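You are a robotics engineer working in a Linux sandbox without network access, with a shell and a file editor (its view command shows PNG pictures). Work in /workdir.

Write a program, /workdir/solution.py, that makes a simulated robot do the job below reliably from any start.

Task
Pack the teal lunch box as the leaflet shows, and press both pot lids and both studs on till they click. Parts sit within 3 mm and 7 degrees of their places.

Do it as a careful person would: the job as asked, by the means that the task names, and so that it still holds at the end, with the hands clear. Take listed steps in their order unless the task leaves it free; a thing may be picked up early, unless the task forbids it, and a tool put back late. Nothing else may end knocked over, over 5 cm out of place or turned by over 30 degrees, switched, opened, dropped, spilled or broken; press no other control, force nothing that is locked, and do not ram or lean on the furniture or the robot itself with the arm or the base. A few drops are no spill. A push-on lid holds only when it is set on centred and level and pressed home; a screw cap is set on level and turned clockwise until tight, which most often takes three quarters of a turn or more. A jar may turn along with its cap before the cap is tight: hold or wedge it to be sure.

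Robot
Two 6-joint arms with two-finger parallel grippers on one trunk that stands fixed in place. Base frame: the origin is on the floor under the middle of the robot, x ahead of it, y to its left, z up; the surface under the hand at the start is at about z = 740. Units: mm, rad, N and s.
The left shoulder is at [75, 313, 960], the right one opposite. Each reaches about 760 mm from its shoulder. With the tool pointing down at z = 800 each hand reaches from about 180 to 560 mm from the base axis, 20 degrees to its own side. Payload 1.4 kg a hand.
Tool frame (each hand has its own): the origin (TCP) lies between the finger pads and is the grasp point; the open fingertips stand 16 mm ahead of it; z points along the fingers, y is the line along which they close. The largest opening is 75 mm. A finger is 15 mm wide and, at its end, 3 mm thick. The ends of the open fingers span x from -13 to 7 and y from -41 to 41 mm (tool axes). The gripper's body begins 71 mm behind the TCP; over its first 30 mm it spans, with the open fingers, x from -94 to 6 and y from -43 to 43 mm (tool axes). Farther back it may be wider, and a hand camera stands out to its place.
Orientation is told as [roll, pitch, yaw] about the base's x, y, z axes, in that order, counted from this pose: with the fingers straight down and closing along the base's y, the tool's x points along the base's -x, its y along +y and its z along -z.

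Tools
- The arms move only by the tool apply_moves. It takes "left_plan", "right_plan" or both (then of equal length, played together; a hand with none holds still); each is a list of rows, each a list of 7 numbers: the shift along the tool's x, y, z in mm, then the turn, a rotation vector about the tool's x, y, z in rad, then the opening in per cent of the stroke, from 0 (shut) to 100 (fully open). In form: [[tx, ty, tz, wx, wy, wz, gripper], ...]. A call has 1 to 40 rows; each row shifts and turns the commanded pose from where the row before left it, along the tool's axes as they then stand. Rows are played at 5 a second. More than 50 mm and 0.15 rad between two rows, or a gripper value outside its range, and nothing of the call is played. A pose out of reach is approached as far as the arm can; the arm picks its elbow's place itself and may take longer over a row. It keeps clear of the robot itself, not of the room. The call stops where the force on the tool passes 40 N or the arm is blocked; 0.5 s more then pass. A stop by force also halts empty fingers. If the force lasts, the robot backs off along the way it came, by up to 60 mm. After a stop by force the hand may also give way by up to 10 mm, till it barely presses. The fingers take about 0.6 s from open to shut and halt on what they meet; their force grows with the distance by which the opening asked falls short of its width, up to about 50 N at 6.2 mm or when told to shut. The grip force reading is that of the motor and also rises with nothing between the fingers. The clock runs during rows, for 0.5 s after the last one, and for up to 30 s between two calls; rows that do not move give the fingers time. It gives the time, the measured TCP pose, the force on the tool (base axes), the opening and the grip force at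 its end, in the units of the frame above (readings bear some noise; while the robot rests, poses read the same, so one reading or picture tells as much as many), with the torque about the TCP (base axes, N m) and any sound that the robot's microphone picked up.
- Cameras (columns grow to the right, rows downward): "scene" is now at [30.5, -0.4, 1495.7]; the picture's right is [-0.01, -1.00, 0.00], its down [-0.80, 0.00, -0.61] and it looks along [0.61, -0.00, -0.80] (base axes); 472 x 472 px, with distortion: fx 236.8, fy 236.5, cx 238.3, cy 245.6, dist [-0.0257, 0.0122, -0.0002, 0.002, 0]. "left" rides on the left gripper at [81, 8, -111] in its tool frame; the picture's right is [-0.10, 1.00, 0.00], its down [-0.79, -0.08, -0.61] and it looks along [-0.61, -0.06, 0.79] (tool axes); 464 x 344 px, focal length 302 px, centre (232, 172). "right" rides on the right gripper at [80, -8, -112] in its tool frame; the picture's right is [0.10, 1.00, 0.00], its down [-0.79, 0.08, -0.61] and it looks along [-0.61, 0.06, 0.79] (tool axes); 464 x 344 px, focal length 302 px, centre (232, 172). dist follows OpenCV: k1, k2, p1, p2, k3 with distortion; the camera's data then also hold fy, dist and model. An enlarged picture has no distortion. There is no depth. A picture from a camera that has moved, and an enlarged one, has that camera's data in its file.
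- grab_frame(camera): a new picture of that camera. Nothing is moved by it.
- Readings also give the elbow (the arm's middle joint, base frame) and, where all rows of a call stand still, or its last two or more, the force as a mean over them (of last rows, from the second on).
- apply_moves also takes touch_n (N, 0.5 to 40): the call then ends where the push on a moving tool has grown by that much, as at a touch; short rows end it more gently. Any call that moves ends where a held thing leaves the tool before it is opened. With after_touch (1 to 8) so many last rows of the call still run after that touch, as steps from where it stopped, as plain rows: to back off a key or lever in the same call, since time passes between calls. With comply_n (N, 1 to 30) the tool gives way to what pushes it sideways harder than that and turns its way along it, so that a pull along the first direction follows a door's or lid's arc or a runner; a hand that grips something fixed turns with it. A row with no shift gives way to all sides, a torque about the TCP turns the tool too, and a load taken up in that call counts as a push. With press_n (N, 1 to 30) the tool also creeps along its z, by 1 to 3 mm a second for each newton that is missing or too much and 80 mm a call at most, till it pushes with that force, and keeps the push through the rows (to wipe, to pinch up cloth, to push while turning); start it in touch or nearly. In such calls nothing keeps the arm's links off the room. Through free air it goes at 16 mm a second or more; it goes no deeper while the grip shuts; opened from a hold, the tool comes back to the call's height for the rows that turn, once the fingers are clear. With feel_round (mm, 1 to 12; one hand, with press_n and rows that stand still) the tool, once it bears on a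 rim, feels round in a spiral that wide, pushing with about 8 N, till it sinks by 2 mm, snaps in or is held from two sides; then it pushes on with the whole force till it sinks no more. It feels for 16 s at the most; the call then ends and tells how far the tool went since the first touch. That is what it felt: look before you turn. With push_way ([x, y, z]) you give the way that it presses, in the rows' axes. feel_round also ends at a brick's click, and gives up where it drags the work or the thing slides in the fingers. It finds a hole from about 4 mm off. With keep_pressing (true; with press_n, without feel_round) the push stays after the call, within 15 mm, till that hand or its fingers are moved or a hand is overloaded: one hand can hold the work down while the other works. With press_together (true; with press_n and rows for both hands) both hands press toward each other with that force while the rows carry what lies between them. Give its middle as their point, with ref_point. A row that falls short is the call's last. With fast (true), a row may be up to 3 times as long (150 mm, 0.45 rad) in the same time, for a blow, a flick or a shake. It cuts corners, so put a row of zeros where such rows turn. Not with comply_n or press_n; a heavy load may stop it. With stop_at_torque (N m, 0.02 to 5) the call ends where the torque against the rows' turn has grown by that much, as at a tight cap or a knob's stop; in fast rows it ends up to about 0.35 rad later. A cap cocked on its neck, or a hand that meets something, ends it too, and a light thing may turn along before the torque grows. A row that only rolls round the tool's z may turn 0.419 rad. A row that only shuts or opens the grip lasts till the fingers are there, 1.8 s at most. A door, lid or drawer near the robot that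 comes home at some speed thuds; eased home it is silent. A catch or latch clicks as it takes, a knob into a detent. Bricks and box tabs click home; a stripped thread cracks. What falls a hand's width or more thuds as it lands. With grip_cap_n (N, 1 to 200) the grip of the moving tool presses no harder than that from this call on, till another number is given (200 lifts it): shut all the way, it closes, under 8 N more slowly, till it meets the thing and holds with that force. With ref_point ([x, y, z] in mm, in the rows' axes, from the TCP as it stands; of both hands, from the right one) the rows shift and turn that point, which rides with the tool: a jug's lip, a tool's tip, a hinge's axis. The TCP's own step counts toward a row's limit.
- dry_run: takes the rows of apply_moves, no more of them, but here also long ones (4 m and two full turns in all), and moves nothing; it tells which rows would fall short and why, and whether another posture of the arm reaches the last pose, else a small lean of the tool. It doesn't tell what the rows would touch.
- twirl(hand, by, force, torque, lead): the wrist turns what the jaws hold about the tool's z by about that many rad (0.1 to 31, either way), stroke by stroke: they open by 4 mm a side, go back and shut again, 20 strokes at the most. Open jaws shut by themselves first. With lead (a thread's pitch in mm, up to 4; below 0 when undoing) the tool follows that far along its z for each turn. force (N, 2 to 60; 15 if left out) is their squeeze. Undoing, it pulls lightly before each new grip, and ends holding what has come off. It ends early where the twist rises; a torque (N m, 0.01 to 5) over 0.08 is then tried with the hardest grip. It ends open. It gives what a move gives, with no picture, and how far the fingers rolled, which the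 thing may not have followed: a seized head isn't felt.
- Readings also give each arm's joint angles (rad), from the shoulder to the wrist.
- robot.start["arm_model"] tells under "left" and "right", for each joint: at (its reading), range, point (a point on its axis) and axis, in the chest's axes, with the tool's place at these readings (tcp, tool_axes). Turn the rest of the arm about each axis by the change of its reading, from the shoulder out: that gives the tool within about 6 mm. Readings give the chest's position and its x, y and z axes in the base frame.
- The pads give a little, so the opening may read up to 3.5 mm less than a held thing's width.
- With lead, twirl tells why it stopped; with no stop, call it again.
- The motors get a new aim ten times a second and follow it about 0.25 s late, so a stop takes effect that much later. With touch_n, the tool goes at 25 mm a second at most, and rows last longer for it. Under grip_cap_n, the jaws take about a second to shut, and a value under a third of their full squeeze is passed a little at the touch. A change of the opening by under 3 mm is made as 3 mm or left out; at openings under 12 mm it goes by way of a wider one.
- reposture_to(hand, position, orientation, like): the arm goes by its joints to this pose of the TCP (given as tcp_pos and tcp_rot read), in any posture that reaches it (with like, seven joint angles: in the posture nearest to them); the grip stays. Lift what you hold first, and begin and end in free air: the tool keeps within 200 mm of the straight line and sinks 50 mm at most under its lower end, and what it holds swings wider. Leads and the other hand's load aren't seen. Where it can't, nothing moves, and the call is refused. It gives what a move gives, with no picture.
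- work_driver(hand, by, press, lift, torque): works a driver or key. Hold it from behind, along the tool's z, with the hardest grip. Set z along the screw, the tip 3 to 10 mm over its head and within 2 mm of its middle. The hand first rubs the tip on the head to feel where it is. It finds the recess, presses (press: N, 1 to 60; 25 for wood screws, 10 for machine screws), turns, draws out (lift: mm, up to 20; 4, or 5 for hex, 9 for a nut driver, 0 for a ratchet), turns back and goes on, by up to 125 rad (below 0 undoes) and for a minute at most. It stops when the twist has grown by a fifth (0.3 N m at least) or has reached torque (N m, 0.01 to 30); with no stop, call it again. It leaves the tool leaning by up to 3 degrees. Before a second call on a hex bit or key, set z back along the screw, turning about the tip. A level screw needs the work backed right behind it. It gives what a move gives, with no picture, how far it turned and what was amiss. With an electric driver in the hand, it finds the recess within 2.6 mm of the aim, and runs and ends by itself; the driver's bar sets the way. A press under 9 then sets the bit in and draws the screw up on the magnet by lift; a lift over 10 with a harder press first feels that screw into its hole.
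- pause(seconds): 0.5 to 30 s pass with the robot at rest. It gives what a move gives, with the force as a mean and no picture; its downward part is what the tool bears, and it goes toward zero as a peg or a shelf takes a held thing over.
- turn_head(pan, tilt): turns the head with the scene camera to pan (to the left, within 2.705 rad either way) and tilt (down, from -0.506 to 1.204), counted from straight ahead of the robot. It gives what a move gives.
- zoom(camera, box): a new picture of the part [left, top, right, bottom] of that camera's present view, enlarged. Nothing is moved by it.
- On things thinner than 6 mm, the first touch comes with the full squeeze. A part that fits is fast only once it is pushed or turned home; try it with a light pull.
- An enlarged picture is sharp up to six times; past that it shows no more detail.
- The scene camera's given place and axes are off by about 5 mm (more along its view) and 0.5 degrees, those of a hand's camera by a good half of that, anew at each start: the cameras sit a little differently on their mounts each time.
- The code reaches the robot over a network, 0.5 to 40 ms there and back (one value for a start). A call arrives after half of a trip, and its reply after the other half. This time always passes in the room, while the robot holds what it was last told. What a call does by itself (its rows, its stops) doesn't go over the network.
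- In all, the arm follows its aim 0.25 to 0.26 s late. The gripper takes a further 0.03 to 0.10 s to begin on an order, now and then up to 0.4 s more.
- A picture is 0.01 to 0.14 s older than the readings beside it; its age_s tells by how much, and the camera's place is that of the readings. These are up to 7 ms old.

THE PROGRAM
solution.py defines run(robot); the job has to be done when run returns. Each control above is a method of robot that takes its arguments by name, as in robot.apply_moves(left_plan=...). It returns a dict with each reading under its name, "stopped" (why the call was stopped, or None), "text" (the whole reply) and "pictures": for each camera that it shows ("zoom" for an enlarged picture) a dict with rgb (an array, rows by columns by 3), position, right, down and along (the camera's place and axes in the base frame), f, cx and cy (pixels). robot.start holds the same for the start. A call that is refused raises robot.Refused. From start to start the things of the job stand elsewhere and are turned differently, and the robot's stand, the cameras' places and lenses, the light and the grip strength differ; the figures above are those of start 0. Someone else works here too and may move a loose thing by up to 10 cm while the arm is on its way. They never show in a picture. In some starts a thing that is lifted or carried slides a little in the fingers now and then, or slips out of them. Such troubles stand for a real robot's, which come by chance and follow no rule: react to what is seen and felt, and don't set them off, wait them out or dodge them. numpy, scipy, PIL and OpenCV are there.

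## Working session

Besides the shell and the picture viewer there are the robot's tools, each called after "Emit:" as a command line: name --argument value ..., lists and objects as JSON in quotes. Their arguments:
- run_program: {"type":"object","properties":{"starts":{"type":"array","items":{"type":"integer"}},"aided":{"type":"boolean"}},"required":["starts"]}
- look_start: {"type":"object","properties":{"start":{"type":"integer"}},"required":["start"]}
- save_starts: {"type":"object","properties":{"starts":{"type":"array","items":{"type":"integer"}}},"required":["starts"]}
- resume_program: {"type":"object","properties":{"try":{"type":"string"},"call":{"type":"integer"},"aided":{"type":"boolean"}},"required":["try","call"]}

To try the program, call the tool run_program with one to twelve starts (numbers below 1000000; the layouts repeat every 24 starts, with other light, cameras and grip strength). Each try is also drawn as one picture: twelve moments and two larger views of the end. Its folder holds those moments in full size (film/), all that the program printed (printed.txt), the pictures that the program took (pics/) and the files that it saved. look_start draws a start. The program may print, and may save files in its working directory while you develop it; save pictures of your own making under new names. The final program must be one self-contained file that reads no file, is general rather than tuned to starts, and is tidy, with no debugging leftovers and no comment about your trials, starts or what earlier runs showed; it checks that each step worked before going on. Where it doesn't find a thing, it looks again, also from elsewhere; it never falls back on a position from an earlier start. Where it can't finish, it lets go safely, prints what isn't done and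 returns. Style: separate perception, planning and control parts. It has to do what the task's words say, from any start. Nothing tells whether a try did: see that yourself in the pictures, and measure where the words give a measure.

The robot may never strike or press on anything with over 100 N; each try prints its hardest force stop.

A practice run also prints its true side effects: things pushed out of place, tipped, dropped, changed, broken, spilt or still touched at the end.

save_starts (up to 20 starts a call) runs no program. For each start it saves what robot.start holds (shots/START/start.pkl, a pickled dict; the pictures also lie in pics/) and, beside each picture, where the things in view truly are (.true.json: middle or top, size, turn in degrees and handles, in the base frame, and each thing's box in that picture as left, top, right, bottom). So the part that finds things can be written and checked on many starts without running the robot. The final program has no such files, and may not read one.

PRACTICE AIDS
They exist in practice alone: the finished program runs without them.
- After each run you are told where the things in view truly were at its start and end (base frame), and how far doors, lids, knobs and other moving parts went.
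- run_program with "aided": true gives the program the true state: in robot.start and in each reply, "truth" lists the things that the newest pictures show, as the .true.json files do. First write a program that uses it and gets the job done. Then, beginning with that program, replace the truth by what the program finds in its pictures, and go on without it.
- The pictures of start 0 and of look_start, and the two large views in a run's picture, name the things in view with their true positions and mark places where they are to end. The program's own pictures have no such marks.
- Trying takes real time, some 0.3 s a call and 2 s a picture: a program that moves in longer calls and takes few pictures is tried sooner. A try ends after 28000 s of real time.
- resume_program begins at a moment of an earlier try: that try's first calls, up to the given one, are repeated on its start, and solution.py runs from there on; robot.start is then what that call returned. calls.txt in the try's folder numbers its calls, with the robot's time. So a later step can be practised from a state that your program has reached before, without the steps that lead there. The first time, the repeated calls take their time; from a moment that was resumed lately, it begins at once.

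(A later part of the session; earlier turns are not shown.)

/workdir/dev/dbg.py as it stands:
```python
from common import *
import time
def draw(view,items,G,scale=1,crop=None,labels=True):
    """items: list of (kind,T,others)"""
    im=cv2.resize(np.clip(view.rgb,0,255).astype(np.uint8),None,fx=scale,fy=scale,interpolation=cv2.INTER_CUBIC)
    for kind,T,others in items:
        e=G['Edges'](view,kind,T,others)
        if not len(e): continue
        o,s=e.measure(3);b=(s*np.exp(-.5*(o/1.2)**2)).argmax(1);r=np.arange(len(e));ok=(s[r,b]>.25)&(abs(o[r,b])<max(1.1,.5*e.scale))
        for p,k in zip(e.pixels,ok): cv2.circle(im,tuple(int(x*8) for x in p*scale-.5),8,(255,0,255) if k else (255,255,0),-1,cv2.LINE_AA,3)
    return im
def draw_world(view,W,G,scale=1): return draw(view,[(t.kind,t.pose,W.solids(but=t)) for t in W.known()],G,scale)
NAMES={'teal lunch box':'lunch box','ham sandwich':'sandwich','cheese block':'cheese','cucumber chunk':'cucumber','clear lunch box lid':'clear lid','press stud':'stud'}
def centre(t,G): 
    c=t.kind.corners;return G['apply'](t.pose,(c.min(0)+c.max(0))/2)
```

```bash
cd /workdir; cat src/d_vision.py
```

```text
# ----------------------------------------------------------------------------------------------
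# Perception: fitting a thing's outline to a picture
# ----------------------------------------------------------------------------------------------

TABLE_TINT = np.array([180.0, 140.0, 100.0])  # pictures are balanced so that the table has this colour
COLOURS = {  # hue (degrees), saturation and value, each as lowest, highest and the width of the fade beyond
    "teal": ((162, 197, 12), (0.25, 1, 0.12), (0.06, 9, 0.04)),
    "blue": ((201, 224, 6), (0.3, 1, 0.12), (0.25, 9, 0.1)),
    "lime": ((61, 105, 7), (0.45, 1, 0.2), (0.25, 9, 0.1)),
    "green": ((58, 125, 8), (0.42, 1, 0.2), (0.05, 0.75, 0.15)),
    "pale": ((52, 100, 6), (0.13, 0.42, 0.06), (0.35, 9, 0.1)),
    "red": ((-16, 16, 6), (0.4, 1, 0.2), (0.22, 9, 0.1)),
    "jam": ((-22, 8, 6), (0.4, 1, 0.2), (0.2, 9, 0.1)),
    "yellow": ((37, 54, 3), (0.52, 1, 0.16), (0.4, 9, 0.12)),
    "butter": ((34, 54, 2.5), (0.42, 0.6, 0.06), (0.9, 9, 0.08)),
    "brown": ((22, 34, 3), (0.72, 1, 0.14), (0.25, 0.9, 0.1)),
    "bread": ((34, 52, 3.5), (0.22, 0.68, 0.08), (0.4, 9, 0.1)),
    "crumb": ((34, 52, 2.5), (0.2, 0.42, 0.06), (0.7, 9, 0.1)),
    "glare": ((24, 50, 3), (0.17, 0.3, 0.04), (0.72, 9, 0.08)),
    "ham": ((-15, 20, 4), (0.3, 0.8, 0.1), (0.3, 1.1, 0.1)),
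    "wood": ((26, 42, 4), (0.45, 0.9, 0.1), (0.35, 1.1, 0.1)),
    "white": ((-30, 330, 1), (0, 0.22, 0.07), (0.62, 9, 0.15)),
}


def window(x, low, high, fade):
    return np.clip((x - low) / fade + 1, 0, 1) * np.clip((high - x) / fade + 1, 0, 1)


def likeness(rgb, colours):
    """How well (0 to 1) balanced colours fit any of the named ones."""
    hue, saturation, value = cv2.split(cv2.cvtColor(np.float32(rgb) / 255, cv2.COLOR_RGB2HSV))
    channels = (hue + 30) % 360 - 30, saturation, value
    return np.max([np.prod([window(x, *limits) for x, limits in zip(channels, COLOURS[colour])], axis=0)
                   for colour in colours.split()], axis=0)


@cache
def akin(colours, others):
    """Whether two sets of named colours can look the same."""
    return any(all(a[0] < b[1] and b[0] < a[1] for a, b in zip(COLOURS[one], COLOURS[other]))
               for one in colours.split() for other in others.split() if one in COLOURS and other in COLOURS)


def unveiled(profiles):
    """Rows of colours that are seen through the clear lid, as they would be without it."""
    return (profiles - 0.92 * profiles.min(axis=(1, 2), keepdims=True)) * 2.2


@dataclass(eq=False)
class View:
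    """A picture without distortion, and where its camera is believed to be."""
    rgb: np.ndarray
    focal: float
    centre: np.ndarray
    pose: np.ndarray
    in_the_way: list = field(default_factory=list)  # the solids of the robot and its load, placed from the camera

    @property
    def screens(self):
        return [(self.pose @ T, solid, colour) for T, solid, colour in self.in_the_way]

    def screen(self, solids):
        self.in_the_way += [(inverse(self.pose) @ T, solid, colour) for T, solid, colour in solids]

    @property
    def eye(self):
        return self.pose[:3, 3]

    def project(self, points):
        local = (points - self.eye) @ self.pose[:3, :3]
        return local[..., :2] / np.maximum(local[..., 2:], 1.0) * self.focal + self.centre, local[..., 2]

    def in_front(self, corners):
        """Of a convex piece, the part that lies in front of the camera."""
        depth = (corners - self.eye) @ self.pose[:3, 2] - 25.0
        front = depth > 0
        a, b = corners[front, None], corners[None, ~front]
        share = depth[front, None] / (depth[front, None] - depth[None, ~front])
        return np.vstack([corners[front], (a + (b - a) * share[..., None]).reshape(-1, 3)])

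    def rays(self, pixels):
        """The steps along the pixels' lines of sight for one unit of depth."""
        flat = (np.asarray(pixels, float) - self.centre) / self.focal
        return flat @ self.pose[:3, :2].T + self.pose[:3, 2]

    def at_level(self, pixels, level):
        rays = self.rays(pixels)
        return self.eye + rays * (level - self.eye[2]) / np.minimum(rays[..., 2:], -1e-3)

    def density(self, pixel):
        """Pixels to a millimetre, for a thing on the table that shows there."""
        return self.focal / self.project(self.at_level(pixel, TABLE + 20))[1]

    def covers(self, pixels, border=4):
        return ((pixels > border) & (pixels < np.array(self.rgb.shape[1::-1]) - border)).all(axis=-1)

    def sample(self, pixels):
        return cv2.remap(self.rgb, np.float32(pixels - 0.5), None, cv2.INTER_LINEAR, borderMode=cv2.BORDER_REPLICATE)


def placed_solids(kind, T):
    return [(T, solid, colour) for solid, colour in kind.solids]


def robot_solids(pieces, T=np.eye(4)):
    return [(T, Solid(piece), "robot") for piece in pieces]


def in_line(view, solids, middle, radius):
    """Those of the solids that may overlap a ball in the picture."""
    if not solids:
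        return []
    offsets = np.array([T[:3, :3] @ solid.centre + T[:3, 3] for T, solid, _ in solids] + [middle]) - view.eye
    sizes = np.array([solid.radius for _, solid, _ in solids] + [radius]) + 20
    cones = np.arcsin(np.minimum(sizes / np.linalg.norm(offsets, axis=1), 1))
    apart = np.arccos(np.clip(unit(offsets[:-1]) @ unit(offsets[-1]), -1, 1))
    return list(itertools.compress(solids, apart < cones[:-1] + cones[-1]))


def first_met(view, solids, points, margin=0.0, clear=False):
    """The colour of the first opaque (or clear) solid on each line of sight, and its distance over the point's."""
    colours, shares = np.full(len(points), "", object), np.full(len(points), np.inf)
    rays = unit(points - view.eye)
    for T, solid, colour in (item for item in solids if (item[2] == "clear") == clear):
        offset = apply(T, solid.centre) - view.eye
        near = np.flatnonzero(offset @ offset - (rays @ offset) ** 2 < (solid.radius + margin + 1) ** 2)
        if len(near):
            back = inverse(T)
            share = solid.entry(apply(back, view.eye), apply(back, points[near]), margin)
            first = share < shares[near]
            colours[near[first]], shares[near[first]] = colour, share[first]
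    return colours, shares


def contour(view, corners, spacing):
    """Points along the outline of a convex piece as the camera sees it, and their outward normals in the picture."""
    corners = view.in_front(corners)
    pixels, depth = view.project(corners)
    hull = cv2.convexHull(np.float32(pixels), returnPoints=False).ravel() if len(corners) else []
    if len(hull) < 3:
        return np.zeros((0, 3)), np.zeros((0, 2))
    following = np.roll(hull, -1)
    sides = pixels[following] - pixels[hull]
    lengths = np.linalg.norm(sides, axis=1)
    ends = np.cumsum(lengths)
    run = np.arange(spacing / 2, ends[-1], spacing)
    side = np.searchsorted(ends, run)
    a, b, share = hull[side], following[side], 1 - (ends[side] - run) / lengths[side]
    share = (share * depth[a] / (share * depth[a] + (1 - share) * depth[b]))[:, None]
    return corners[a] * (1 - share) + corners[b] * share, unit(sides[side, ::-1] * (1, -1))


class Edges:
    """The edge points that a thing in a given pose should show, and what the picture has across each of them."""

    def __init__(self, view, kind, T, others, coarse=False):
        self.view = view
        scale = view.focal / max(view.project(T[:3, 3])[1], 50.0)
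        spacing = np.clip(kind.radius * scale / 12, 2.5, 7.0)
        outlines = [(*contour(view, apply(T, corners), spacing), colour, style)
                    for corners, colour, style in kind.outlines if style in ("outer", "crease") or not coarse]
        points, normals = (np.vstack([outline[k] for outline in outlines]) for k in (0, 1))
        colours, styles = (np.repeat([outline[k] for outline in outlines], [len(o[0]) for o in outlines])
                           for k in (2, 3))
        pixels, depth = view.project(points)
        outer = styles == "outer"
        beside = view.eye + view.rays(pixels + 0.8 * normals * outer[:, None]) * (depth[:, None] - 1.5)
        keep, blends = view.covers(pixels), np.zeros(len(points), bool)  # blends: a like colour lies behind
        own, screens = placed_solids(kind, T), view.screens
        for solids, margin in ((screens, 1.5), (own, -0.2), (others, 0.3)):
            met, share = first_met(view, solids, beside[keep], margin)
            blends[keep] |= outer[keep] & np.fromiter(map(akin, met, colours[keep]), bool)
            keep[keep] = (share > 1) & ~((met == colours[keep]) & outer[keep] & (solids is own))
        if len({colour for _, colour in kind.solids}) > 1:  # a piece of which a mere sliver shows has no clear edge
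            met, _ = first_met(view, own, view.eye + view.rays(pixels - 3 * normals)[keep])
            keep[keep] = met == colours[keep]
        self.pixels, self.normals, self.colours, self.styles, self.blends = (
            a[keep] for a in (pixels, normals, colours, styles, blends))
        self.veiled = first_met(view, screens + own + others, beside[keep], clear=True)[1] < 1
        self.scale, self.unlit = scale, None  # unlit: too dark to tell, once it is measured
        across = self.normals @ view.pose[:3, :2].T
        lean = np.sum(self.normals * (self.pixels - view.centre), axis=1, keepdims=True) / view.focal
        gradient = (across - lean * view.pose[:3, 2]) * view.focal / depth[keep, None]
        self.jacobian = np.c_[gradient, np.cross(points[keep] - T[:3, 3], gradient)]  # pixels per nudge of T

    def __len__(self):
        return len(self.pixels)

    def measure(self, reach):
        """Offsets across each edge point (pixels), and how much each of them looks like that edge (0 to 1)."""
        steps = np.arange(-int(2 * reach) - 7, int(2 * reach) + 8) / 2
        lines = self.pixels[:, None] + steps[:, None] * self.normals[:, None]
        along = self.normals[:, None, ::-1] * (1, -1)
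        profile = sum(self.view.sample(lines + k * along) for k in (-1.2, 0, 1.2)) / 3
        self.unlit = profile[:, len(steps) // 2 - 6:len(steps) // 2 + 7].max(axis=(1, 2)) < 50
        profile[self.veiled] = unveiled(profile[self.veiled])
        slope = 2 * gaussian_filter1d(profile, 1.4, axis=1, order=1)
        inner, outer = (sum(np.roll(profile, way * k, axis=1) for k in (3, 4, 5, 6)) / 4 for way in (1, -1))
        strength, match = np.linalg.norm(slope, axis=2), np.zeros(profile.shape[:2])
        for colour, style in set(zip(self.colours, self.styles)):
            rows = (self.colours == colour) & (self.styles == style)
            if colour == "black":
                match[rows] = window(inner[rows].max(2) / (outer[rows].max(2) + 1), 0, 0.62, 0.15) * window(
                    np.ptp(inner[rows], axis=2), 0, 45, 15) * window(outer[rows].max(2), 70, 999, 25)
                continue
            inside = likeness(inner[rows], colour)
            outside = likeness(outer[rows], colour.replace("bread", "crumb"))  # shaded wood is like bread
            if style == "outer":
                match[rows] = inside * (1 - np.where(self.blends[rows, None], 0.3, 0.8) * outside)
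            elif style == "crease":
                match[rows] = inside
            else:
                match[rows] = inside * outside
                strength[rows] = np.maximum(slope[rows].sum(axis=2) * (-0.55 if style == "bright" else 0.55), 0)
        before, after = np.roll(strength, 1, axis=1), np.roll(strength, -1, axis=1)
        peak = (strength >= before) & (strength > after)
        offsets = steps + 0.25 * (before - after) / np.minimum(before - 2 * strength + after, -1e-6) * peak
        score = peak * match * window(strength, 5, 999, 3.5) * (0.6 + 0.4 * np.minimum(strength / 25, 1))
        return offsets[:, 7:-7], score[:, 7:-7]


@dataclass(eq=False)
class Fit:
    """A pose fitted to a picture. The picture's cost of a nudge x of it is x.information.x - 2 pull.x."""
    pose: np.ndarray
    quality: float = 0.0  # the share of its edge points that the picture bears out
    count: int = 0
    information: np.ndarray = None
    pull: np.ndarray = None
    surprise: float = 0.0  # its squared distance from the expected pose, in deviations

    @property
    def support(self):
        """The edge points that it explains beyond chance, less a toll for being unlikely."""
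        return (self.quality - 0.2) * self.count - 4 * np.log1p(self.surprise / 4)

    @property
    def sound(self):
        """Whether it is taken for the thing; the more edge points, the smaller a share of them will do."""
        return self.quality > min(0.5, 0.33 + 17 / (self.count + 1))


def fit_outline(view, kind, expected, spread, others, start=None):
    """The likeliest pose of a thing, given the picture and a prior of that mean and covariance."""
    T, stiffness = expected if start is None else start, np.linalg.inv(spread)
    others, reach = in_line(view, others, T[:3, 3], kind.radius), None
    for _ in range(6):
        edges = Edges(view, kind, T, others, coarse=reach is None or reach > 6)
        if len(edges) < 10:
            return Fit(T, count=len(edges))
        J, rows = edges.jacobian, np.arange(len(edges))
        finest = max(1.5, 0.7 * edges.scale)
        reach = reach or np.clip(2.5 * np.sqrt(np.sum(J @ spread * J, axis=1).mean()), 2 * finest, 24)
        offsets, score = edges.measure(reach + 1)
        step, drift = np.zeros(6), difference(T, expected)
        for width in np.maximum(reach * np.array([0.7, 0.55, 0.4, 0.3]), 0.6 * finest):
            misses = offsets - (J @ step)[:, None]
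            best = (score * np.exp(-0.5 * (misses / width) ** 2)).argmax(axis=1)
            offset, miss, found = offsets[rows, best], misses[rows, best], score[rows, best]
            weight = found / (1 + (2 * miss / width) ** 2) / (0.7 * width) ** 2
            information = J.T @ (J * weight[:, None])
            step = np.linalg.solve(information + stiffness, J.T @ (weight * offset) - stiffness @ drift)
        T, miss = nudged(T, step), offset - J @ step
        if reach <= finest:
            break
        reach = max(reach / 2, finest)
    borne_out = window(found, 0.35, 1, 0.25) * window(np.abs(miss), 0, 0.45 * finest, 0.45 * finest)
    share = np.where(edges.unlit, 0.15, np.where(edges.blends | (edges.styles != "outer"), 0.4, 1.0))
    drift = difference(T, expected)
    return Fit(T, borne_out @ share / (share.sum() + 3), len(edges), information, J.T @ (weight * miss),
               drift @ stiffness @ drift)


def best_fit(view, kind, expected, spread, others, tries):
    """Fit from the expected pose and, while that leaves doubt, from so many other likely poses."""
    best, chance = fit_outline(view, kind, expected, spread, others), np.random.default_rng(0)
    for k in range(tries if best.count >= 10 else 0):
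        if best.quality < 0.8:
            start = nudged(best.pose if k % 2 else expected, chance.multivariate_normal(np.zeros(6), 0.4 * spread))
            best = max(best, fit_outline(view, kind, expected, spread, others, start), key=lambda fit: fit.support)
    return best


def silhouette(view, kind, T, shape, origin=(0, 0), scale=1.0, own=False):
    """A mask of the thing in a part of the picture; with own, less the wooden pieces."""
    mask = np.zeros(shape, np.uint8)
    for corners, colour, style in kind.outlines:
        pixels, _ = view.project(view.in_front(apply(T, corners)))
        if style == "outer" and len(pixels) and np.ptp(corners, axis=0).all():
            hull = cv2.convexHull(np.int32(((pixels - origin) * scale - 0.5) * 8))
            cv2.fillConvexPoly(mask, hull, int(not own or colour != "wood"), shift=3)
    return mask


def blobs_of(view, kind, evidence):
    """Patches in a map of a thing's colours that are large enough for it, as their middles and half sizes."""
    mask = cv2.morphologyEx(np.uint8(evidence > 0.5), cv2.MORPH_OPEN, np.ones((3, 3), np.uint8))
    _, labels, stats, middles = cv2.connectedComponentsWithStats(mask)
    for label, (left, top, width, height, area) in enumerate(stats[1:], 1):
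        density = view.density(middles[label])
        least = 0.25 * np.prod(sorted(kind.size)[:2]) * density ** 2
        if area > least:
            pixels = np.argwhere(labels[top:top + height, left:left + width] == label)[:, ::-1]
            parts = np.ceil(np.array([width, height]) / (3.2 * kind.radius * density))  # one that is too large is split
            cells = np.int32(pixels * parts / (width, height)) @ (1, 1000)
            for part in (pixels[cells == cell] + (left, top) for cell in np.unique(cells)):
                if len(part) > least:
                    yield (part.min(axis=0) + part.max(axis=0)) / 2, np.ptp(part, axis=0) / 2


class Patch:
    """The part of a map of a thing's colours about one blob, to be matched with the thing's silhouettes."""

    def __init__(self, view, kind, evidence, middle, extent):
        self.view, self.kind, self.middle, density = view, kind, middle, view.density(middle)
        self.scale = min(1.0, 44 / (np.sqrt(np.prod(sorted(kind.size)[1:])) * density))
        self.half = int(1.25 * kind.radius * density * self.scale) + 4
        size = np.int32(2 * (extent * self.scale + 1.3 * self.half)) + 1
        self.origin = middle - size / 2 / self.scale
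        M = np.c_[np.eye(2) * self.scale, -self.origin * self.scale + (self.scale - 1) / 2]
        self.map = cv2.warpAffine(cv2.blur(evidence, (int(1 / self.scale + 0.5),) * 2), M, tuple(size))

    def match(self, turned, ground):
        """How well the thing matches in that turn, and its pose on the ground where it matches best."""
        view, half, height = self.view, self.half, self.kind.standing(turned, 0)[2, 3]
        spot = view.at_level(self.middle, ground(view.at_level(self.middle, TABLE + height)) + height)
        inside = silhouette(view, self.kind, pose(turned[:3, :3], spot), (2 * half,) * 2,
                            self.middle - half / self.scale, self.scale, own=True)
        around = cv2.dilate(inside, np.ones((7, 7), np.uint8)) - inside
        template = np.float32(inside / max(inside.sum(), 1) - 0.8 * around / max(around.sum(), 1))
        _, score, _, corner = cv2.minMaxLoc(cv2.matchTemplate(self.map, template, cv2.TM_CCORR))
        pixel = self.origin + (np.array(corner) + half) / self.scale
        return score, pose(turned[:3, :3], view.at_level(pixel, ground(view.at_level(pixel, spot[2])) + height))

    def best(self, turns, ground, count):
        """The best matches among those turns that are unlike each other, as (score, pose)."""
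        found = []
        for score, T in sorted((self.match(turned, ground) for turned in turns), key=lambda match: -match[0]):
            if score > 0.15 and len(found) < count and all(gap(T, self.kind.likest(U, T))[1] > 25 for _, U in found):
                found.append((score, T))
        return found

    def resting(self, rests, ground):
        """The best matches for each of those ways of resting."""
        kind, found = self.kind, []
        for rest in rests:
            span = 360 / kind.sides if abs(rest[2, 2]) > 0.5 else 180 if kind.two_way else 360
            found += self.best([spin(EZ, yaw) @ rest for yaw in np.arange(0, span, 10 if span > 20 else 20)], ground, 2)
        return found
```

```bash
cd /workdir; cat src/e_world.py
```

```text
# ----------------------------------------------------------------------------------------------
# Perception: where the things and the cameras are
# ----------------------------------------------------------------------------------------------

def spread_of(shifts, turns):
    """A covariance of nudges from deviations in mm and degrees, each one number or three."""
    return np.diag(np.r_[np.ones(3) * shifts, np.ones(3) * np.radians(turns)] ** 2)


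def lever(arm):
    """How a nudge about one point moves a pose that lies at arm from it."""
    A = np.eye(6)
    A[:3, 3:] = np.cross(arm, np.eye(3))
    return A


def slant(T):
    """By how many degrees a pose is off having one of its axes upright."""
    return np.degrees(np.arccos(min(np.abs(T[2, :3]).max(), 1.0)))


def levelled(T):
    """T turned the least so that one of its axes is upright."""
    axis = T[:3, np.abs(T[2, :3]).argmax()]
    return pose(turn_onto(axis * np.sign(axis[2]), EZ) @ T[:3, :3], T[:3, 3])


LYING_FLAT = spread_of((5, 5, 0.05), (0.03, 0.03, 8))  # the box and the boards tell where the table's top is
LET_GO = spread_of((1.5, 1.5, 0.4), (0.6, 0.6, 2.5))
LYING_LEVEL = spread_of((5, 5, 0.3), (0.3, 0.3, 8))
LYING_ANYHOW = spread_of((5, 5, 3), 10)
LEANING = spread_of((5, 5, 1), (2.5, 2.5, 8))
OFFERED = spread_of(4, 2)
SEATED = spread_of((2, 2, 0.4), (3, 3, 2))
NEARLY_SEATED = spread_of((3, 3, 0.7), 3)
PERCHED = spread_of(6, 12)
JOGGED = spread_of((1, 1, 0.005), (0.003, 0.003, 0.7))  # what may happen to a thing between two looks


class Mount:
    """What is known of the errors in a camera's given place: their mean and their covariance."""

    def __init__(self, spread, state=np.zeros(6)):
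        self.state, self.spread = self.untaught = state, spread
        self.given = np.eye(4)

    def forget(self):
        self.state, self.spread = self.untaught

    def camera(self, state):
        return nudged(self.given, state)

    def jacobian(self, state):
        here = self.camera(state)
        return np.array([difference(self.camera(state + 1e-5 * e), here) / 1e-5 for e in np.eye(len(state))]).T


class ArmMount(Mount):
    """How an arm's true pose differs from its readings.

    The state has six numbers each for the joints' zeros, their give under load, the place of the arm's base,
    and a remainder at the tool that changes from place to place.
    """

    REMAINDER = spread_of(0.8, 0.25)

    def __init__(self, hand, eye):
        zeros, give = np.array([0.02, 0.02, 0.03, 0.06, 0.06, 0.06]), np.array([1e-4, 0.001, 0.003, 0.01, 0.015, 1e-4])
        super().__init__(block_diag(np.diag(zeros ** 2), np.diag(give ** 2), spread_of(10, 0.4), self.REMAINDER),
                         np.r_[0, 0.01, -0.03, 0, 0, 0, 0, 0, 0.008, 0.013, 0.048, np.zeros(13)])
        self.kinematics, self.eye, self.q = Kinematics(hand), eye, np.zeros(6)  # eye: the camera's pose on the tool
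        self.eye_spread = spread_of(3.0, 0.3)

    def errors(self, state, q):
        return state[:6] + state[6:12] * self.kinematics.torques(q)

    def frame(self, state):
        return nudged(pose(p=self.kinematics.base), state[12:18]) @ pose(p=-self.kinematics.base)

    def tool(self, q, state=None):
        """The tool's true pose when the joints read q."""
        state = self.state if state is None else state
        return nudged(self.frame(state) @ self.kinematics.chain(q + self.errors(state, q))[0], state[18:])

    def joints(self, T):
        """What the joints read when the tool is truly at T."""
        q = self.kinematics.joints(inverse(self.frame(self.state)) @ nudged(T, -self.state[18:]))
        return q - self.errors(self.state, q - self.errors(self.state, q))

    def reading(self, T):
        """The pose that the robot reports when the tool is truly at T, or as near to it as the joints allow."""
        return self.kinematics.chain(self.joints(T).clip(Kinematics.LOW + 0.02, Kinematics.HIGH - 0.02))[0]

    def ease(self, poses):
        q = self.kinematics.joints(inverse(self.frame(self.state)) @ poses)
        return np.minimum(self.kinematics.ease(q - self.errors(self.state, HOME)), self.kinematics.ease(q) + 0.4)

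    def camera(self, state):
        return self.tool(self.q, state) @ self.eye

    def jacobian(self, state):
        T, points, axes = self.kinematics.chain(self.q + self.errors(state, self.q))
        eye = apply(T, self.eye[:3, 3])
        joints = np.c_[np.cross(axes, eye - points), axes].T
        return np.hstack([joints, joints * self.kinematics.torques(self.q),
                          lever(eye - self.kinematics.base), lever(eye - T[:3, 3])])

    def arrive(self, q):
        """Take a new posture; the farther it is from the last, the less of the remainder holds."""
        distance, angle = gap(self.tool(q), self.tool(self.q))
        kept = np.exp(-(distance / 150) ** 2 - (angle / 30) ** 2 - 0.005)
        fade = np.r_[np.ones(18), np.full(6, kept)]
        self.q, self.state, self.spread = q, self.state * fade, self.spread * np.outer(fade, fade)
        self.spread[18:, 18:] += (1 - kept ** 2) * self.REMAINDER


@dataclass(eq=False)
class Thing:
    kind: Kind
    pose: np.ndarray = None  # None while its place is not known
    spread: np.ndarray = None  # of its pose; while it is held, of its grip about the pads
    packed: np.ndarray = None  # its pose in the box, once it counts as a part of that
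    grip: np.ndarray = None  # its pose in the tool, while it is held
    width: float = 0.0  # between the fingers
    handled: bool = False
    clicked: bool = False  # heard to snap home
    spot: np.ndarray = None  # on the table, where it was lost

    def __str__(self):
        return self.kind.name

    @property
    def rests(self):
        return self.kind.rests if self.kind.topples or self.handled else self.kind.rests[:1]

    @property
    def may_tip(self):
        """Whether it may be carried or put down otherwise than upright."""
        return self.kind.topples or self.pose[2, 2] < 0.5

    def lose(self, near):
        self.spot, self.pose, self.grip = np.r_[near[:2, 3], TABLE + 15], None, None


class Guess(NamedTuple):
    pose: np.ndarray
    spread: np.ndarray
    credit: float = 0.0  # how much worse it may fit than a pose that nothing speaks for
    holder: Thing = None  # what it would sit in


class Terrain:
    """The height of convex pieces over the table, on three maps with ever wider margins."""

    MARGINS, CORNER, SHAPE = (0, 3, 8), np.float32([-60, -850]), (1000, 1700)
    TILTS = np.radians([(a, b, 0) for a in range(-30, 31, 3) for b in range(-30, 31, 3)])

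    def __init__(self, pieces=()):
        self.maps = np.full((len(self.MARGINS), *self.SHAPE), TABLE, np.float32)
        for corners in sorted(pieces, key=lambda piece: piece[:, 2].max()):
            hull, top = cv2.convexHull(np.int32((corners[:, :2] - self.CORNER)[:, ::-1] * 8)), corners[:, 2].max()
            for heights, margin in zip(self.maps, self.MARGINS):
                cv2.fillConvexPoly(heights, hull, float(top), shift=3)
                cv2.polylines(heights, [hull], True, float(top), max(2 * margin - 1, 1), shift=3)

    def clearance(self, points, maps=(-1,)):
        """How far each set of points is above each of those maps."""
        rows, columns = (np.clip(np.int32(points[..., k] - self.CORNER[k] + 0.5), 0, self.SHAPE[k] - 1) for k in (0, 1))
        cells = rows * self.SHAPE[1] + columns
        return [(points[..., 2] - self.maps[k].take(cells)).min(axis=-1) for k in maps]

    def leaning(self, kind, T):
        """The pose in which a thing rests if it hangs over an edge there; T as it is, where there is none."""
        turns = Rotation.from_rotvec(self.TILTS).as_matrix() @ T[:3, :3]
        clearance, = self.clearance(np.float32(T[:3, 3] + kind.skin @ turns.transpose(0, 2, 1)), (0,))
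        best = (clearance + 9 * np.linalg.norm(self.TILTS, axis=1)).argmax()
        return pose(turns[best], T[:3, 3] - clearance[best] * EZ)

    def perches(self, kind, T, eye):
        """The poses on the line of sight in which a thing just rests on what is under it, the nearest to T first."""
        points, steps = apply(T, kind.skin), np.arange(-130.0, 110)[:, None] * unit(T[:3, 3] - eye)
        points[:, :2] -= 3 * unit(points[:, :2] - T[:2, 3])  # it may stand close by a wall
        above = self.clearance(np.float32(points + steps[:, None]), (0,))[0] > 0
        return [shift(*step) @ T for step in sorted(steps[1:][above[:-1] & ~above[1:]], key=np.linalg.norm)] or [T]


@dataclass(eq=False)
class Sighting:
    thing: Thing
    fit: Fit
    camera: np.ndarray  # the camera's pose that the fit took for granted


def reconcile(mount, sightings):
    """The mount's state and spread, and the pose and spread of each sighted thing, that agree best."""
    state, stiffness = mount.state, np.linalg.inv(mount.spread)
    priors = [s.thing.spread + JOGGED for s in sightings]
    for last in (False, False, True):
        camera, J = mount.camera(state), mount.jacobian(state)
        normal, slope, terms = stiffness.copy(), stiffness @ (state - mount.state), []
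        for s, prior in zip(sightings, priors):
            seen = camera @ inverse(s.camera) @ s.fit.pose
            ray = seen[:3, 3] - camera[:3, 3]
            slack = prior + spread_of(0.15, 0.15) + np.outer(*[np.r_[0.003 * ray, 0, 0, 0]] * 2)
            gain = np.linalg.inv(np.eye(6) + s.fit.information @ slack)
            B, W = lever(ray) @ J, gain @ s.fit.information
            force = W @ difference(seen, s.thing.pose) + gain @ s.fit.pull
            normal, slope = normal + B.T @ W @ B, slope + B.T @ force
            terms.append((B, W, force, slack))
        spread = np.linalg.inv(normal)
        step = -spread @ slope
        state, places = state + step, []
        for k, (B, W, force, slack) in enumerate(terms):
            prior, force = priors[k], force + W @ B @ step
            carried = prior @ W @ B
            places.append((nudged(sightings[k].thing.pose, prior @ force),
                           prior - prior @ W @ prior + carried @ spread @ carried.T))
            if force @ slack @ force > 30 and not last:  # too far off to be an error of measurement: it has moved
                priors[k] = prior + LYING_FLAT
    return state, spread, places


class World:
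    """All things of the job, and the means to find them in a picture and to follow them."""

    COUNTS = ((BOX, 1), (FOOD_BOARD, 1), (LID_BOARD, 1), (CLEAR_LID, 1), (ICE_PACK, 1), (DIVIDER, 3),
              (RED_POT, 1), (YELLOW_POT, 1), (RED_LID, 1), (YELLOW_LID, 1), (FLAPJACK, 1), (CUCUMBER, 1),
              (SANDWICH, 2), (CHEESE, 1), (STUD, 2))

    def __init__(self):
        self.things = [Thing(kind) for kind, count in self.COUNTS for _ in range(count)]
        self.box, self.boards, self.fixtures = self.things[0], self.things[1:3], self.things[:3]

    def loose(self, kind=None):
        """The things, or those of a kind, that are neither packed nor held."""
        return [thing for thing in self.things
                if thing.packed is None and thing.grip is None and kind in (None, thing.kind)]

    def known(self, but=None):
        return [thing for thing in self.loose() if thing.pose is not None and thing is not but]

    def lost(self):
        return [thing for thing in self.loose() if thing.pose is None]

    def forget(self):
        for thing in self.things:
            thing.pose = None

    def pack(self, thing):
        """From now on the thing is seen and avoided as a part of the box."""
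        thing.packed = inverse(self.box.pose) @ thing.pose
        self.assemble()

    def unpack(self, thing):
        thing.pose, thing.spread, thing.packed = self.box.pose @ thing.packed, LET_GO, None
        self.assemble()

    def assemble(self):
        self.box.kind = BOX.joined([(thing.kind, thing.packed) for thing in self.things if thing.packed is not None])

    def solids(self, but=None):
        return [item for thing in self.known(but) for item in placed_solids(thing.kind, thing.pose)]

    def terrain(self, but=None, more=()):
        return Terrain([*(apply(T, solid.corners) for T, solid, _ in self.solids(but)), *more])

    @property
    def middle(self):
        """The point of the table that lies midway between the boards, as far as that is known."""
        places = [thing.pose[:2, 3] + offset for thing, offset in zip(self.fixtures, ((25, 0), (0, -315), (0, 315)))
                  if thing.pose is not None]
        return np.r_[np.median(places, axis=0) if places else (510, 50), 0]

    def ground(self, point, margin=0.0):
        """The height of the table, the board or the box's floor at a point."""
        for thing, height in ((self.box, FLOOR), *((board, BOARD) for board in self.boards)):
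            if thing.pose is not None:
                if (np.abs(apply(inverse(thing.pose), point)[:2]) < np.array(thing.kind.size[:2]) / 2 + margin).all():
                    return TABLE + height
        return TABLE

    def follow(self, view, mount, things):
        """Refine the things' places and the camera's from a picture. Gives the fit of each thing."""
        sightings, fits, state, spread = [], {}, mount.state, mount.spread
        for thing in things:
            view.pose = mount.camera(state)
            A = lever(thing.pose[:3, 3] - view.eye) @ mount.jacobian(state)
            doubt = thing.spread + 4 * JOGGED + A @ spread @ A.T
            tries = int(np.clip(np.sqrt(np.trace(doubt[:3, :3])) - 3, 2, 40))
            others = self.solids(but=thing)
            fit = best_fit(view, thing.kind, thing.pose, doubt, others, tries)
            if fit.count > 50 and fit.quality < 0.6 and thing not in self.boards:
                pushed = best_fit(view, thing.kind, thing.pose, doubt + LYING_FLAT, others, 6)
                if pushed.sound and pushed.support > fit.support + 0.12 * fit.count:
                    fit, thing.spread = pushed, thing.spread + LYING_FLAT
            fits[thing] = fit
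            if fit.sound:
                sightings.append(Sighting(thing, fit, view.pose))
                state, spread, places = reconcile(mount, sightings)
        if sightings:
            mount.state, mount.spread = state, spread
            for sighting, place in zip(sightings, places):
                sighting.thing.pose, sighting.thing.spread = place
        view.pose = mount.camera(state)
        return fits

    def on_table(self, points, margin=0.0):
        half = 680 if self.box.pose is None else 600
        return (np.abs(points[..., 0] - 440) < 310 + margin) & (np.abs(points[..., 1] - self.middle[1]) < half + margin)

    def overlaps(self, kind, T, but=()):
        """Whether a thing in that pose would be well inside another."""
        middle = kind.corners.mean(axis=0)
        core = apply(T, middle + np.vstack([share * (kind.corners - middle) for share in (0, 0.4, 0.75)]))
        return any(solid.distance(apply(inverse(other.pose), core)).min() < -1.0
                   for other in self.known() if other not in but for solid, _ in other.kind.solids)

    def free_seats(self, kind):
        """Guesses for a thing in the places that are made for it."""
        found = [Guess(board.pose @ seat, SEATED, 0.25, board) for board in self.boards if board.pose is not None
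                 for meant, seat in board.kind.seats if meant is kind]
        packed = [thing.packed for thing in self.things if thing.packed is not None and thing.kind is kind]
        return found + [Guess(self.box.pose @ seat.place, NEARLY_SEATED, -0.1, self.box) for seat in LEAFLET
                        if seat.kind is kind and self.box.pose is not None
                        and all(gap(T, seat.place)[0] > 15 for T in packed)]


class Search:
    """Looks all over one picture for lost things."""

    TUMBLES = [pose(R) for R in Rotation.random(200, random_state=0).as_matrix()]

    def __init__(self, world, view, doubt=np.zeros((6, 6)), hints=()):
        self.world, self.view, self.doubt, self.hints = world, view, doubt, list(hints)
        size = view.rgb.shape[1::-1]
        spots = view.at_level(np.mgrid[3:size[0]:6, 3:size[1]:6].T, TABLE + 15)
        hidden = (first_met(view, view.screens, spots.reshape(-1, 3))[1] < 1).reshape(spots.shape[:2])
        self.region, self.hidden = (cv2.resize(np.float32(mask), size) > 0.5
                                    for mask in (world.on_table(spots, 40), hidden))
        self.rgb = cv2.GaussianBlur(view.rgb, (0, 0), 0.7)

    def find(self, things):
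        """Give places to those of the things that are lost and show; the clearest are settled first."""
        plain = {}
        for needed, tries in ((0.8, 0), (0.58, 4), (0.5, 4)):
            offers, further = {}, {}
            while lost := {thing.kind: thing for thing in reversed(things) if thing.pose is None}:
                for kind, thing in lost.items():
                    if kind not in plain:
                        plain[kind] = self.hints + self.world.free_seats(kind) + self.plain_guesses(thing)
                    if kind not in further:
                        thorough = needed < (0.55 if thing.spot is None else 0.8)
                        further[kind] = self.further_guesses(thing) if thorough else []
                    if kind not in offers:
                        offers[kind] = self.seek(thing, plain[kind] + further[kind], tries)
                thing = lost[max(offers, key=lambda kind: offers[kind][0])]
                if offers[thing.kind][0] < needed:
                    break
                _, thing.pose, thing.spread = offers[thing.kind]
                if thing.kind is FLAPJACK:
                    thing.pose = max(thing.pose, thing.pose @ spin(EX, 180), key=self.oats_shown)
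                offers = {kind: offer for kind, offer in offers.items()
                          if gap(offer[1], thing.pose)[0] > kind.radius + thing.kind.radius}

    def oats_shown(self, T):
        """How far the picture bears out the oats on top of a flapjack in that pose; zero if they face away."""
        top = apply(T, [(x, y, FLAPJACK.size[2] / 2) for x in range(-18, 19, 2) for y in range(-10, 11, 2)])
        facing = T[:3, 2] @ unit(self.view.eye - T[:3, 3]) > 0.2
        return facing * (1 - likeness(self.view.sample(self.view.project(top[None])[0]), "brown").mean() - 0.25)

    def matches(self, thing, colours):
        """The best matches of a resting thing with the blobs of those colours, as (score, pose, patch)."""
        world, hidden, fixed = self.world, self.hidden, thing in self.world.fixtures
        for other in world.things:
            T = other.pose if other.packed is None else None if world.box.pose is None else world.box.pose @ other.packed
            if T is not None and other.grip is None and (fixed or other not in world.fixtures):
                hidden = hidden | (silhouette(self.view, other.kind, T, hidden.shape) > 0)
        evidence = np.float32(np.where(hidden, 0.4, self.region * likeness(self.rgb, colours)))
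        patches = [Patch(self.view, thing.kind, evidence, *blob) for blob in blobs_of(self.view, thing.kind, evidence)]
        ground = (lambda _: TABLE) if fixed else world.ground
        found = [(score, T, patch) for patch in patches
                 for score, T in patch.resting(thing.rests, ground) if world.on_table(T[:3, 3])]
        return sorted(found, key=lambda match: -match[0])[:4 + 6 * len(world.loose(thing.kind))]

    def plain_guesses(self, thing):
        """Guesses for the thing lying level, or with one side on the edge of a board."""
        found, world = [], self.world
        boards = Terrain(apply(board.pose, LID_BOARD.corners) for board in world.boards if board.pose is not None)
        for _, T, _ in self.matches(thing, thing.kind.colours):
            credit = thing.kind.odds(T)
            low, high = (world.ground(T[:3, 3], way * thing.kind.radius) for way in (-1, 1))
            if thing in world.fixtures or low == high:
                found.append(Guess(T, LYING_LEVEL, credit))
                continue
            ray = T[:3, 3] - self.view.eye
            below, midway, above = (shift(*ray * (thing.kind.standing(T, level) - T)[2, 3] / ray[2]) @ T
                                    for level in (low, (low + high) / 2, high))
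            leaning = boards.leaning(thing.kind, midway)
            found += [Guess(above, LYING_LEVEL, credit)] if world.ground(above[:3, 3], 4) == high else []
            found += [Guess(below, LYING_LEVEL, credit)] if world.ground(below[:3, 3]) == low else []
            found += [Guess(leaning, LEANING, credit - 0.03)] if slant(leaning) > 2 else []
        return found

    def further_guesses(self, thing):
        """Guesses by the colour of the thing's main piece alone, and for it lying anyhow on other things."""
        matches = self.matches(thing, thing.kind.outlines[0][1])
        found = [Guess(T, LYING_LEVEL, thing.kind.odds(T)) for _, T, _ in matches]
        if thing.kind.topples or thing.handled:
            matches = sorted(matches + self.matches(thing, thing.kind.colours), key=lambda match: -match[0])
            patches, terrain = list(dict.fromkeys(patch for *_, patch in matches))[:4], self.world.terrain()
            tumbled = [match for patch in patches for match in patch.best(self.TUMBLES, self.world.ground, 3)]
            for _, T, *_ in matches[:5] + sorted(tumbled, key=lambda match: -match[0])[:6]:
                found += [Guess(perch, PERCHED, min(thing.kind.odds(T), -0.1) - 0.04)
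                          for perch in terrain.perches(thing.kind, T, self.view.eye)[:3]]
        return found

    def seek(self, thing, guesses, tries):
        """The best that comes of the guesses, as its score, pose and spread."""
        world, kind, best = self.world, thing.kind, (0.0, np.eye(4), None)
        others, terrain = world.solids(), None if thing in world.fixtures else world.terrain()
        doubt = self.doubt + spread_of((1.5 * tries, 1.5 * tries, 0), 0)

        def fitted(T, spread):
            """The fit from a guess, and its spread. A thing's apparent size tells little of its distance."""
            fit = best_fit(self.view, kind, T, spread + doubt, others, tries)
            if fit.quality > 0.3:
                spread_after = np.linalg.inv(np.linalg.inv(spread) + 0.05 * fit.information)
                if spread is PERCHED or spread is LYING_ANYHOW:
                    ray = np.r_[0.012 * (fit.pose[:3, 3] - self.view.eye), 0, 0, 0]
                    step = difference(terrain.perches(kind, fit.pose, self.view.eye)[0], fit.pose)
                    fit.pose = nudged(fit.pose, step * (ray @ ray) / (ray @ ray + 9 + 0.1 * step @ step))
                    spread_after += np.outer(ray, ray)
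                return fit, spread_after
            return fit, spread

        for guess, spread, credit, holder in guesses:
            if world.overlaps(kind, guess, [holder, *world.boards]):
                continue
            fit, after = fitted(guess, spread)
            score = fit.quality + credit * (fit.quality > 0.45)
            if terrain and spread is LYING_LEVEL and (0.15 if tries else 0.45) < fit.quality < 0.7:
                askew, askew_after = fitted(guess, LYING_ANYHOW)
                if askew.quality - 0.2 > max(fit.quality, score):
                    fit, after, spread = askew, askew_after, LYING_ANYHOW
                    score = fit.quality + min(credit, 0) - 0.04 - 0.005 * slant(fit.pose)
            but = [holder, *world.boards * (spread is not LYING_LEVEL)]
            if score > max(best[0], 0.3) and not world.overlaps(kind, fit.pose, but):
                best = score, fit.pose, after
            if best[0] > 0.92 and terrain:
                break
        return best


def table_tint(rgb):
    """The colour of the table in a picture that shows much of it, or None."""
    pixels = np.float32(rgb[::4, ::4])
    hue, saturation, value = cv2.split(cv2.cvtColor(pixels / 255, cv2.COLOR_RGB2HSV))
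    wooden = (hue > 15) & (hue < 46) & (saturation > 0.27) & (saturation < 0.68) & (value > 0.3)
    return np.median(pixels[wooden], axis=0) if wooden.mean() > 0.08 else None


def given_pose(picture):
    R = Rotation.from_matrix(np.array([picture["right"], picture["down"], picture["along"]]).T).as_matrix()
    return pose(R, picture["position"])


def stitch(tiles):
    """One picture from enlarged parts of a camera's view."""
    focal = tiles[0]["f"]
    low = np.min([-np.array([t["cx"], t["cy"]]) / t["f"] for t in tiles], axis=0) * focal
    high = np.max([(t["rgb"].shape[1::-1] - np.array([t["cx"], t["cy"]])) / t["f"] for t in tiles], axis=0) * focal
    size = tuple(np.int32(high - low))
    total = np.zeros((size[1], size[0], 4), np.float32)
    for tile in tiles:
        scale, (rows, columns) = focal / tile["f"], tile["rgb"].shape[:2]
        weight = np.outer(*(np.minimum(np.arange(n), np.arange(n)[::-1]).clip(0.01, 30) for n in (rows, columns)))
        layer = np.float32(np.dstack([tile["rgb"], np.ones((rows, columns))]) * weight[..., None])
        M = np.c_[np.eye(2) * scale, (0.5 - np.array([tile["cx"], tile["cy"]])) * scale - low - 0.5]
        total += cv2.warpAffine(layer, M, size)
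    return {**tiles[0], "rgb": total[..., :3] / (total[..., 3:] + 1e-9), "cx": -low[0], "cy": -low[1]}
```

```bash
cd /workdir; cat dev/rp.py; ls runs/028_start15/pics | tr '\n' ' ' | cut -c1-900
```

```text
"""replay tools: rp.py RUN n n ... [redo] -> overlay of looks in tmp/a.png"""
from dbg import *
load_src(*[os.path.basename(f)[:-3] for f in sorted(glob.glob('/workdir/src/[a-z]_*.py'))],g=globals())
exec(open('/workdir/dev/tail.py').read())
class Run:
    def __init__(s,name):
        s.dir='/workdir/runs/'+name;s.log=pickle.load(open(s.dir+'/log.pkl','rb'));s.calls={c['n']:c for c in s.log['calls']};s.looks=s.log['looks']
        s.files=sorted(f for f in glob.glob(s.dir+'/pics/*.png') if not os.path.basename(f).startswith('000'));s.files.sort(key=lambda f:int(os.path.basename(f).split('_')[0]))
        ns=[n for n,c in s.calls.items() if c['pictures']];s.file=dict(zip(ns,s.files[-len(ns):]))
    def reply(s,n):
        c=dict(s.calls[n]);c['pictures']={k:{**p,'rgb':cv2.imread(s.file[n])[:,:,::-1].copy()} for k,p in c['pictures'].items()};return c
    def job(s,n,which='state'):
        class Fake:
            Refused=RuntimeError;start=None;t=0;truth=None
            def __getattr__(f,name):
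                def call(**kw): f.n+=1;r=s.reply(f.n);f.truth=r.get('truth');return r
                return call
        f=Fake();f.n=n-1
        return restore(f,s.looks[n][which] if n in s.looks and which!='check' else s.log['checks'][n])
    def redo(s,n):
        j=s.job(n);h=s.looks[n]['hand']
        if 'thing' in s.looks[n]: j.eyes.inspect(j.world.things[s.looks[n]['thing']]);v=j.eyes.last
        elif h=='scene':
            got=[];old=j.eyes.enlarged;j.eyes.enlarged=lambda *a: got.append(old(*a)) or got[-1];j.eyes.survey();v=got[0]
        else: j.eyes.look(j.arms[h],**{x:j.arms.get(y,y) for x,y in s.looks[n]['k'].items()});v=j.eyes.last
        return j,v
    def overlay(s,n,scale=1):
        j,v=s.redo(n);h=s.looks[n]['hand'];W=j.world;items=[(t.kind,t.pose,W.solids(but=t)) for t in W.known()]
        im=draw(v,items,globals(),scale)
        if h!='scene':
            a=j.arms[h];tool=v.pose@inverse(a.mount.eye)
            if a.load is not None or s.looks[n]['k'].get('gauge'):
                v2=View(im.astype(np.float32) if scale==1 else cv2.resize(im,None,fx=1/scale,fy=1/scale,interpolation=cv2.INTER_AREA).astype(np.float32),v.focal,v.centre,v.pose);v2.rgb=v.rgb
                if a.load is not None: v2.in_the_way=v.in_the_way[:-len(a.load.kind.solids)];it=(a.load.kind,tool@a.load.grip,W.solids())
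                else: it=(FINGERTIPS,tool,[])
                i2=draw(v2,[it],globals(),scale);base=draw(v2,[],globals(),scale);m=(i2!=base).any(2);im[m]=i2[m]
        return im
if __name__=='__main__':
    R=Run(sys.argv[1]);ns=[int(a) for a in sys.argv[2:] if a.isdigit()];o=dict(a.split('=') for a in sys.argv[2:] if '=' in a)
    show([R.reply(n)['pictures'].popitem()[1]['rgb'] if 'raw' in sys.argv else R.overlay(n,int(o.get('s',1))) for n in ns],cols=int(o.get('c',3)),labels=ns)
    if 'v' in sys.argv: print('\n'.join(TRACE))
420_zoom.json 420_zoom.png 421_zoom.json 421_zoom.png 422_zoom.json 422_zoom.png 423_zoom.json 423_zoom.png 424_zoom.json 424_zoom.png 425_zoom.json 425_zoom.png 426_zoom.json 426_zoom.png 427_zoom.json 427_zoom.png 428_zoom.json 428_zoom.png 431_left.json 431_left.png 433_left.json 433_left.png 442_left.json 442_left.png 444_left.json 444_left.png 452_zoom.json 452_zoom.png 454_right.json 454_right.png 463_right.json 463_right.png 465_right.json 465_right.png 471_right.json 471_right.png 480_zoom.json 480_zoom.png 482_right.json 482_right.png 493_right.json 493_right.png 495_right.json 495_right.png 498_right.json 498_right.png 507_zoom.json 507_zoom.png 510_left.json 510_left.png 513_right.json 513_right.png 521_right.json 521_right.png 523_right.json 523_right.png 526_right.json 526_right.png 538_zoom.json 538_zoom.png 540_left.json 540_left.png 
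```

```bash
cd /workdir/dev; export OMP_NUM_THREADS=1; python3 rp.py 028_start15 392 403 414 423 425 441 raw c=3
```

```text
(no output)
```

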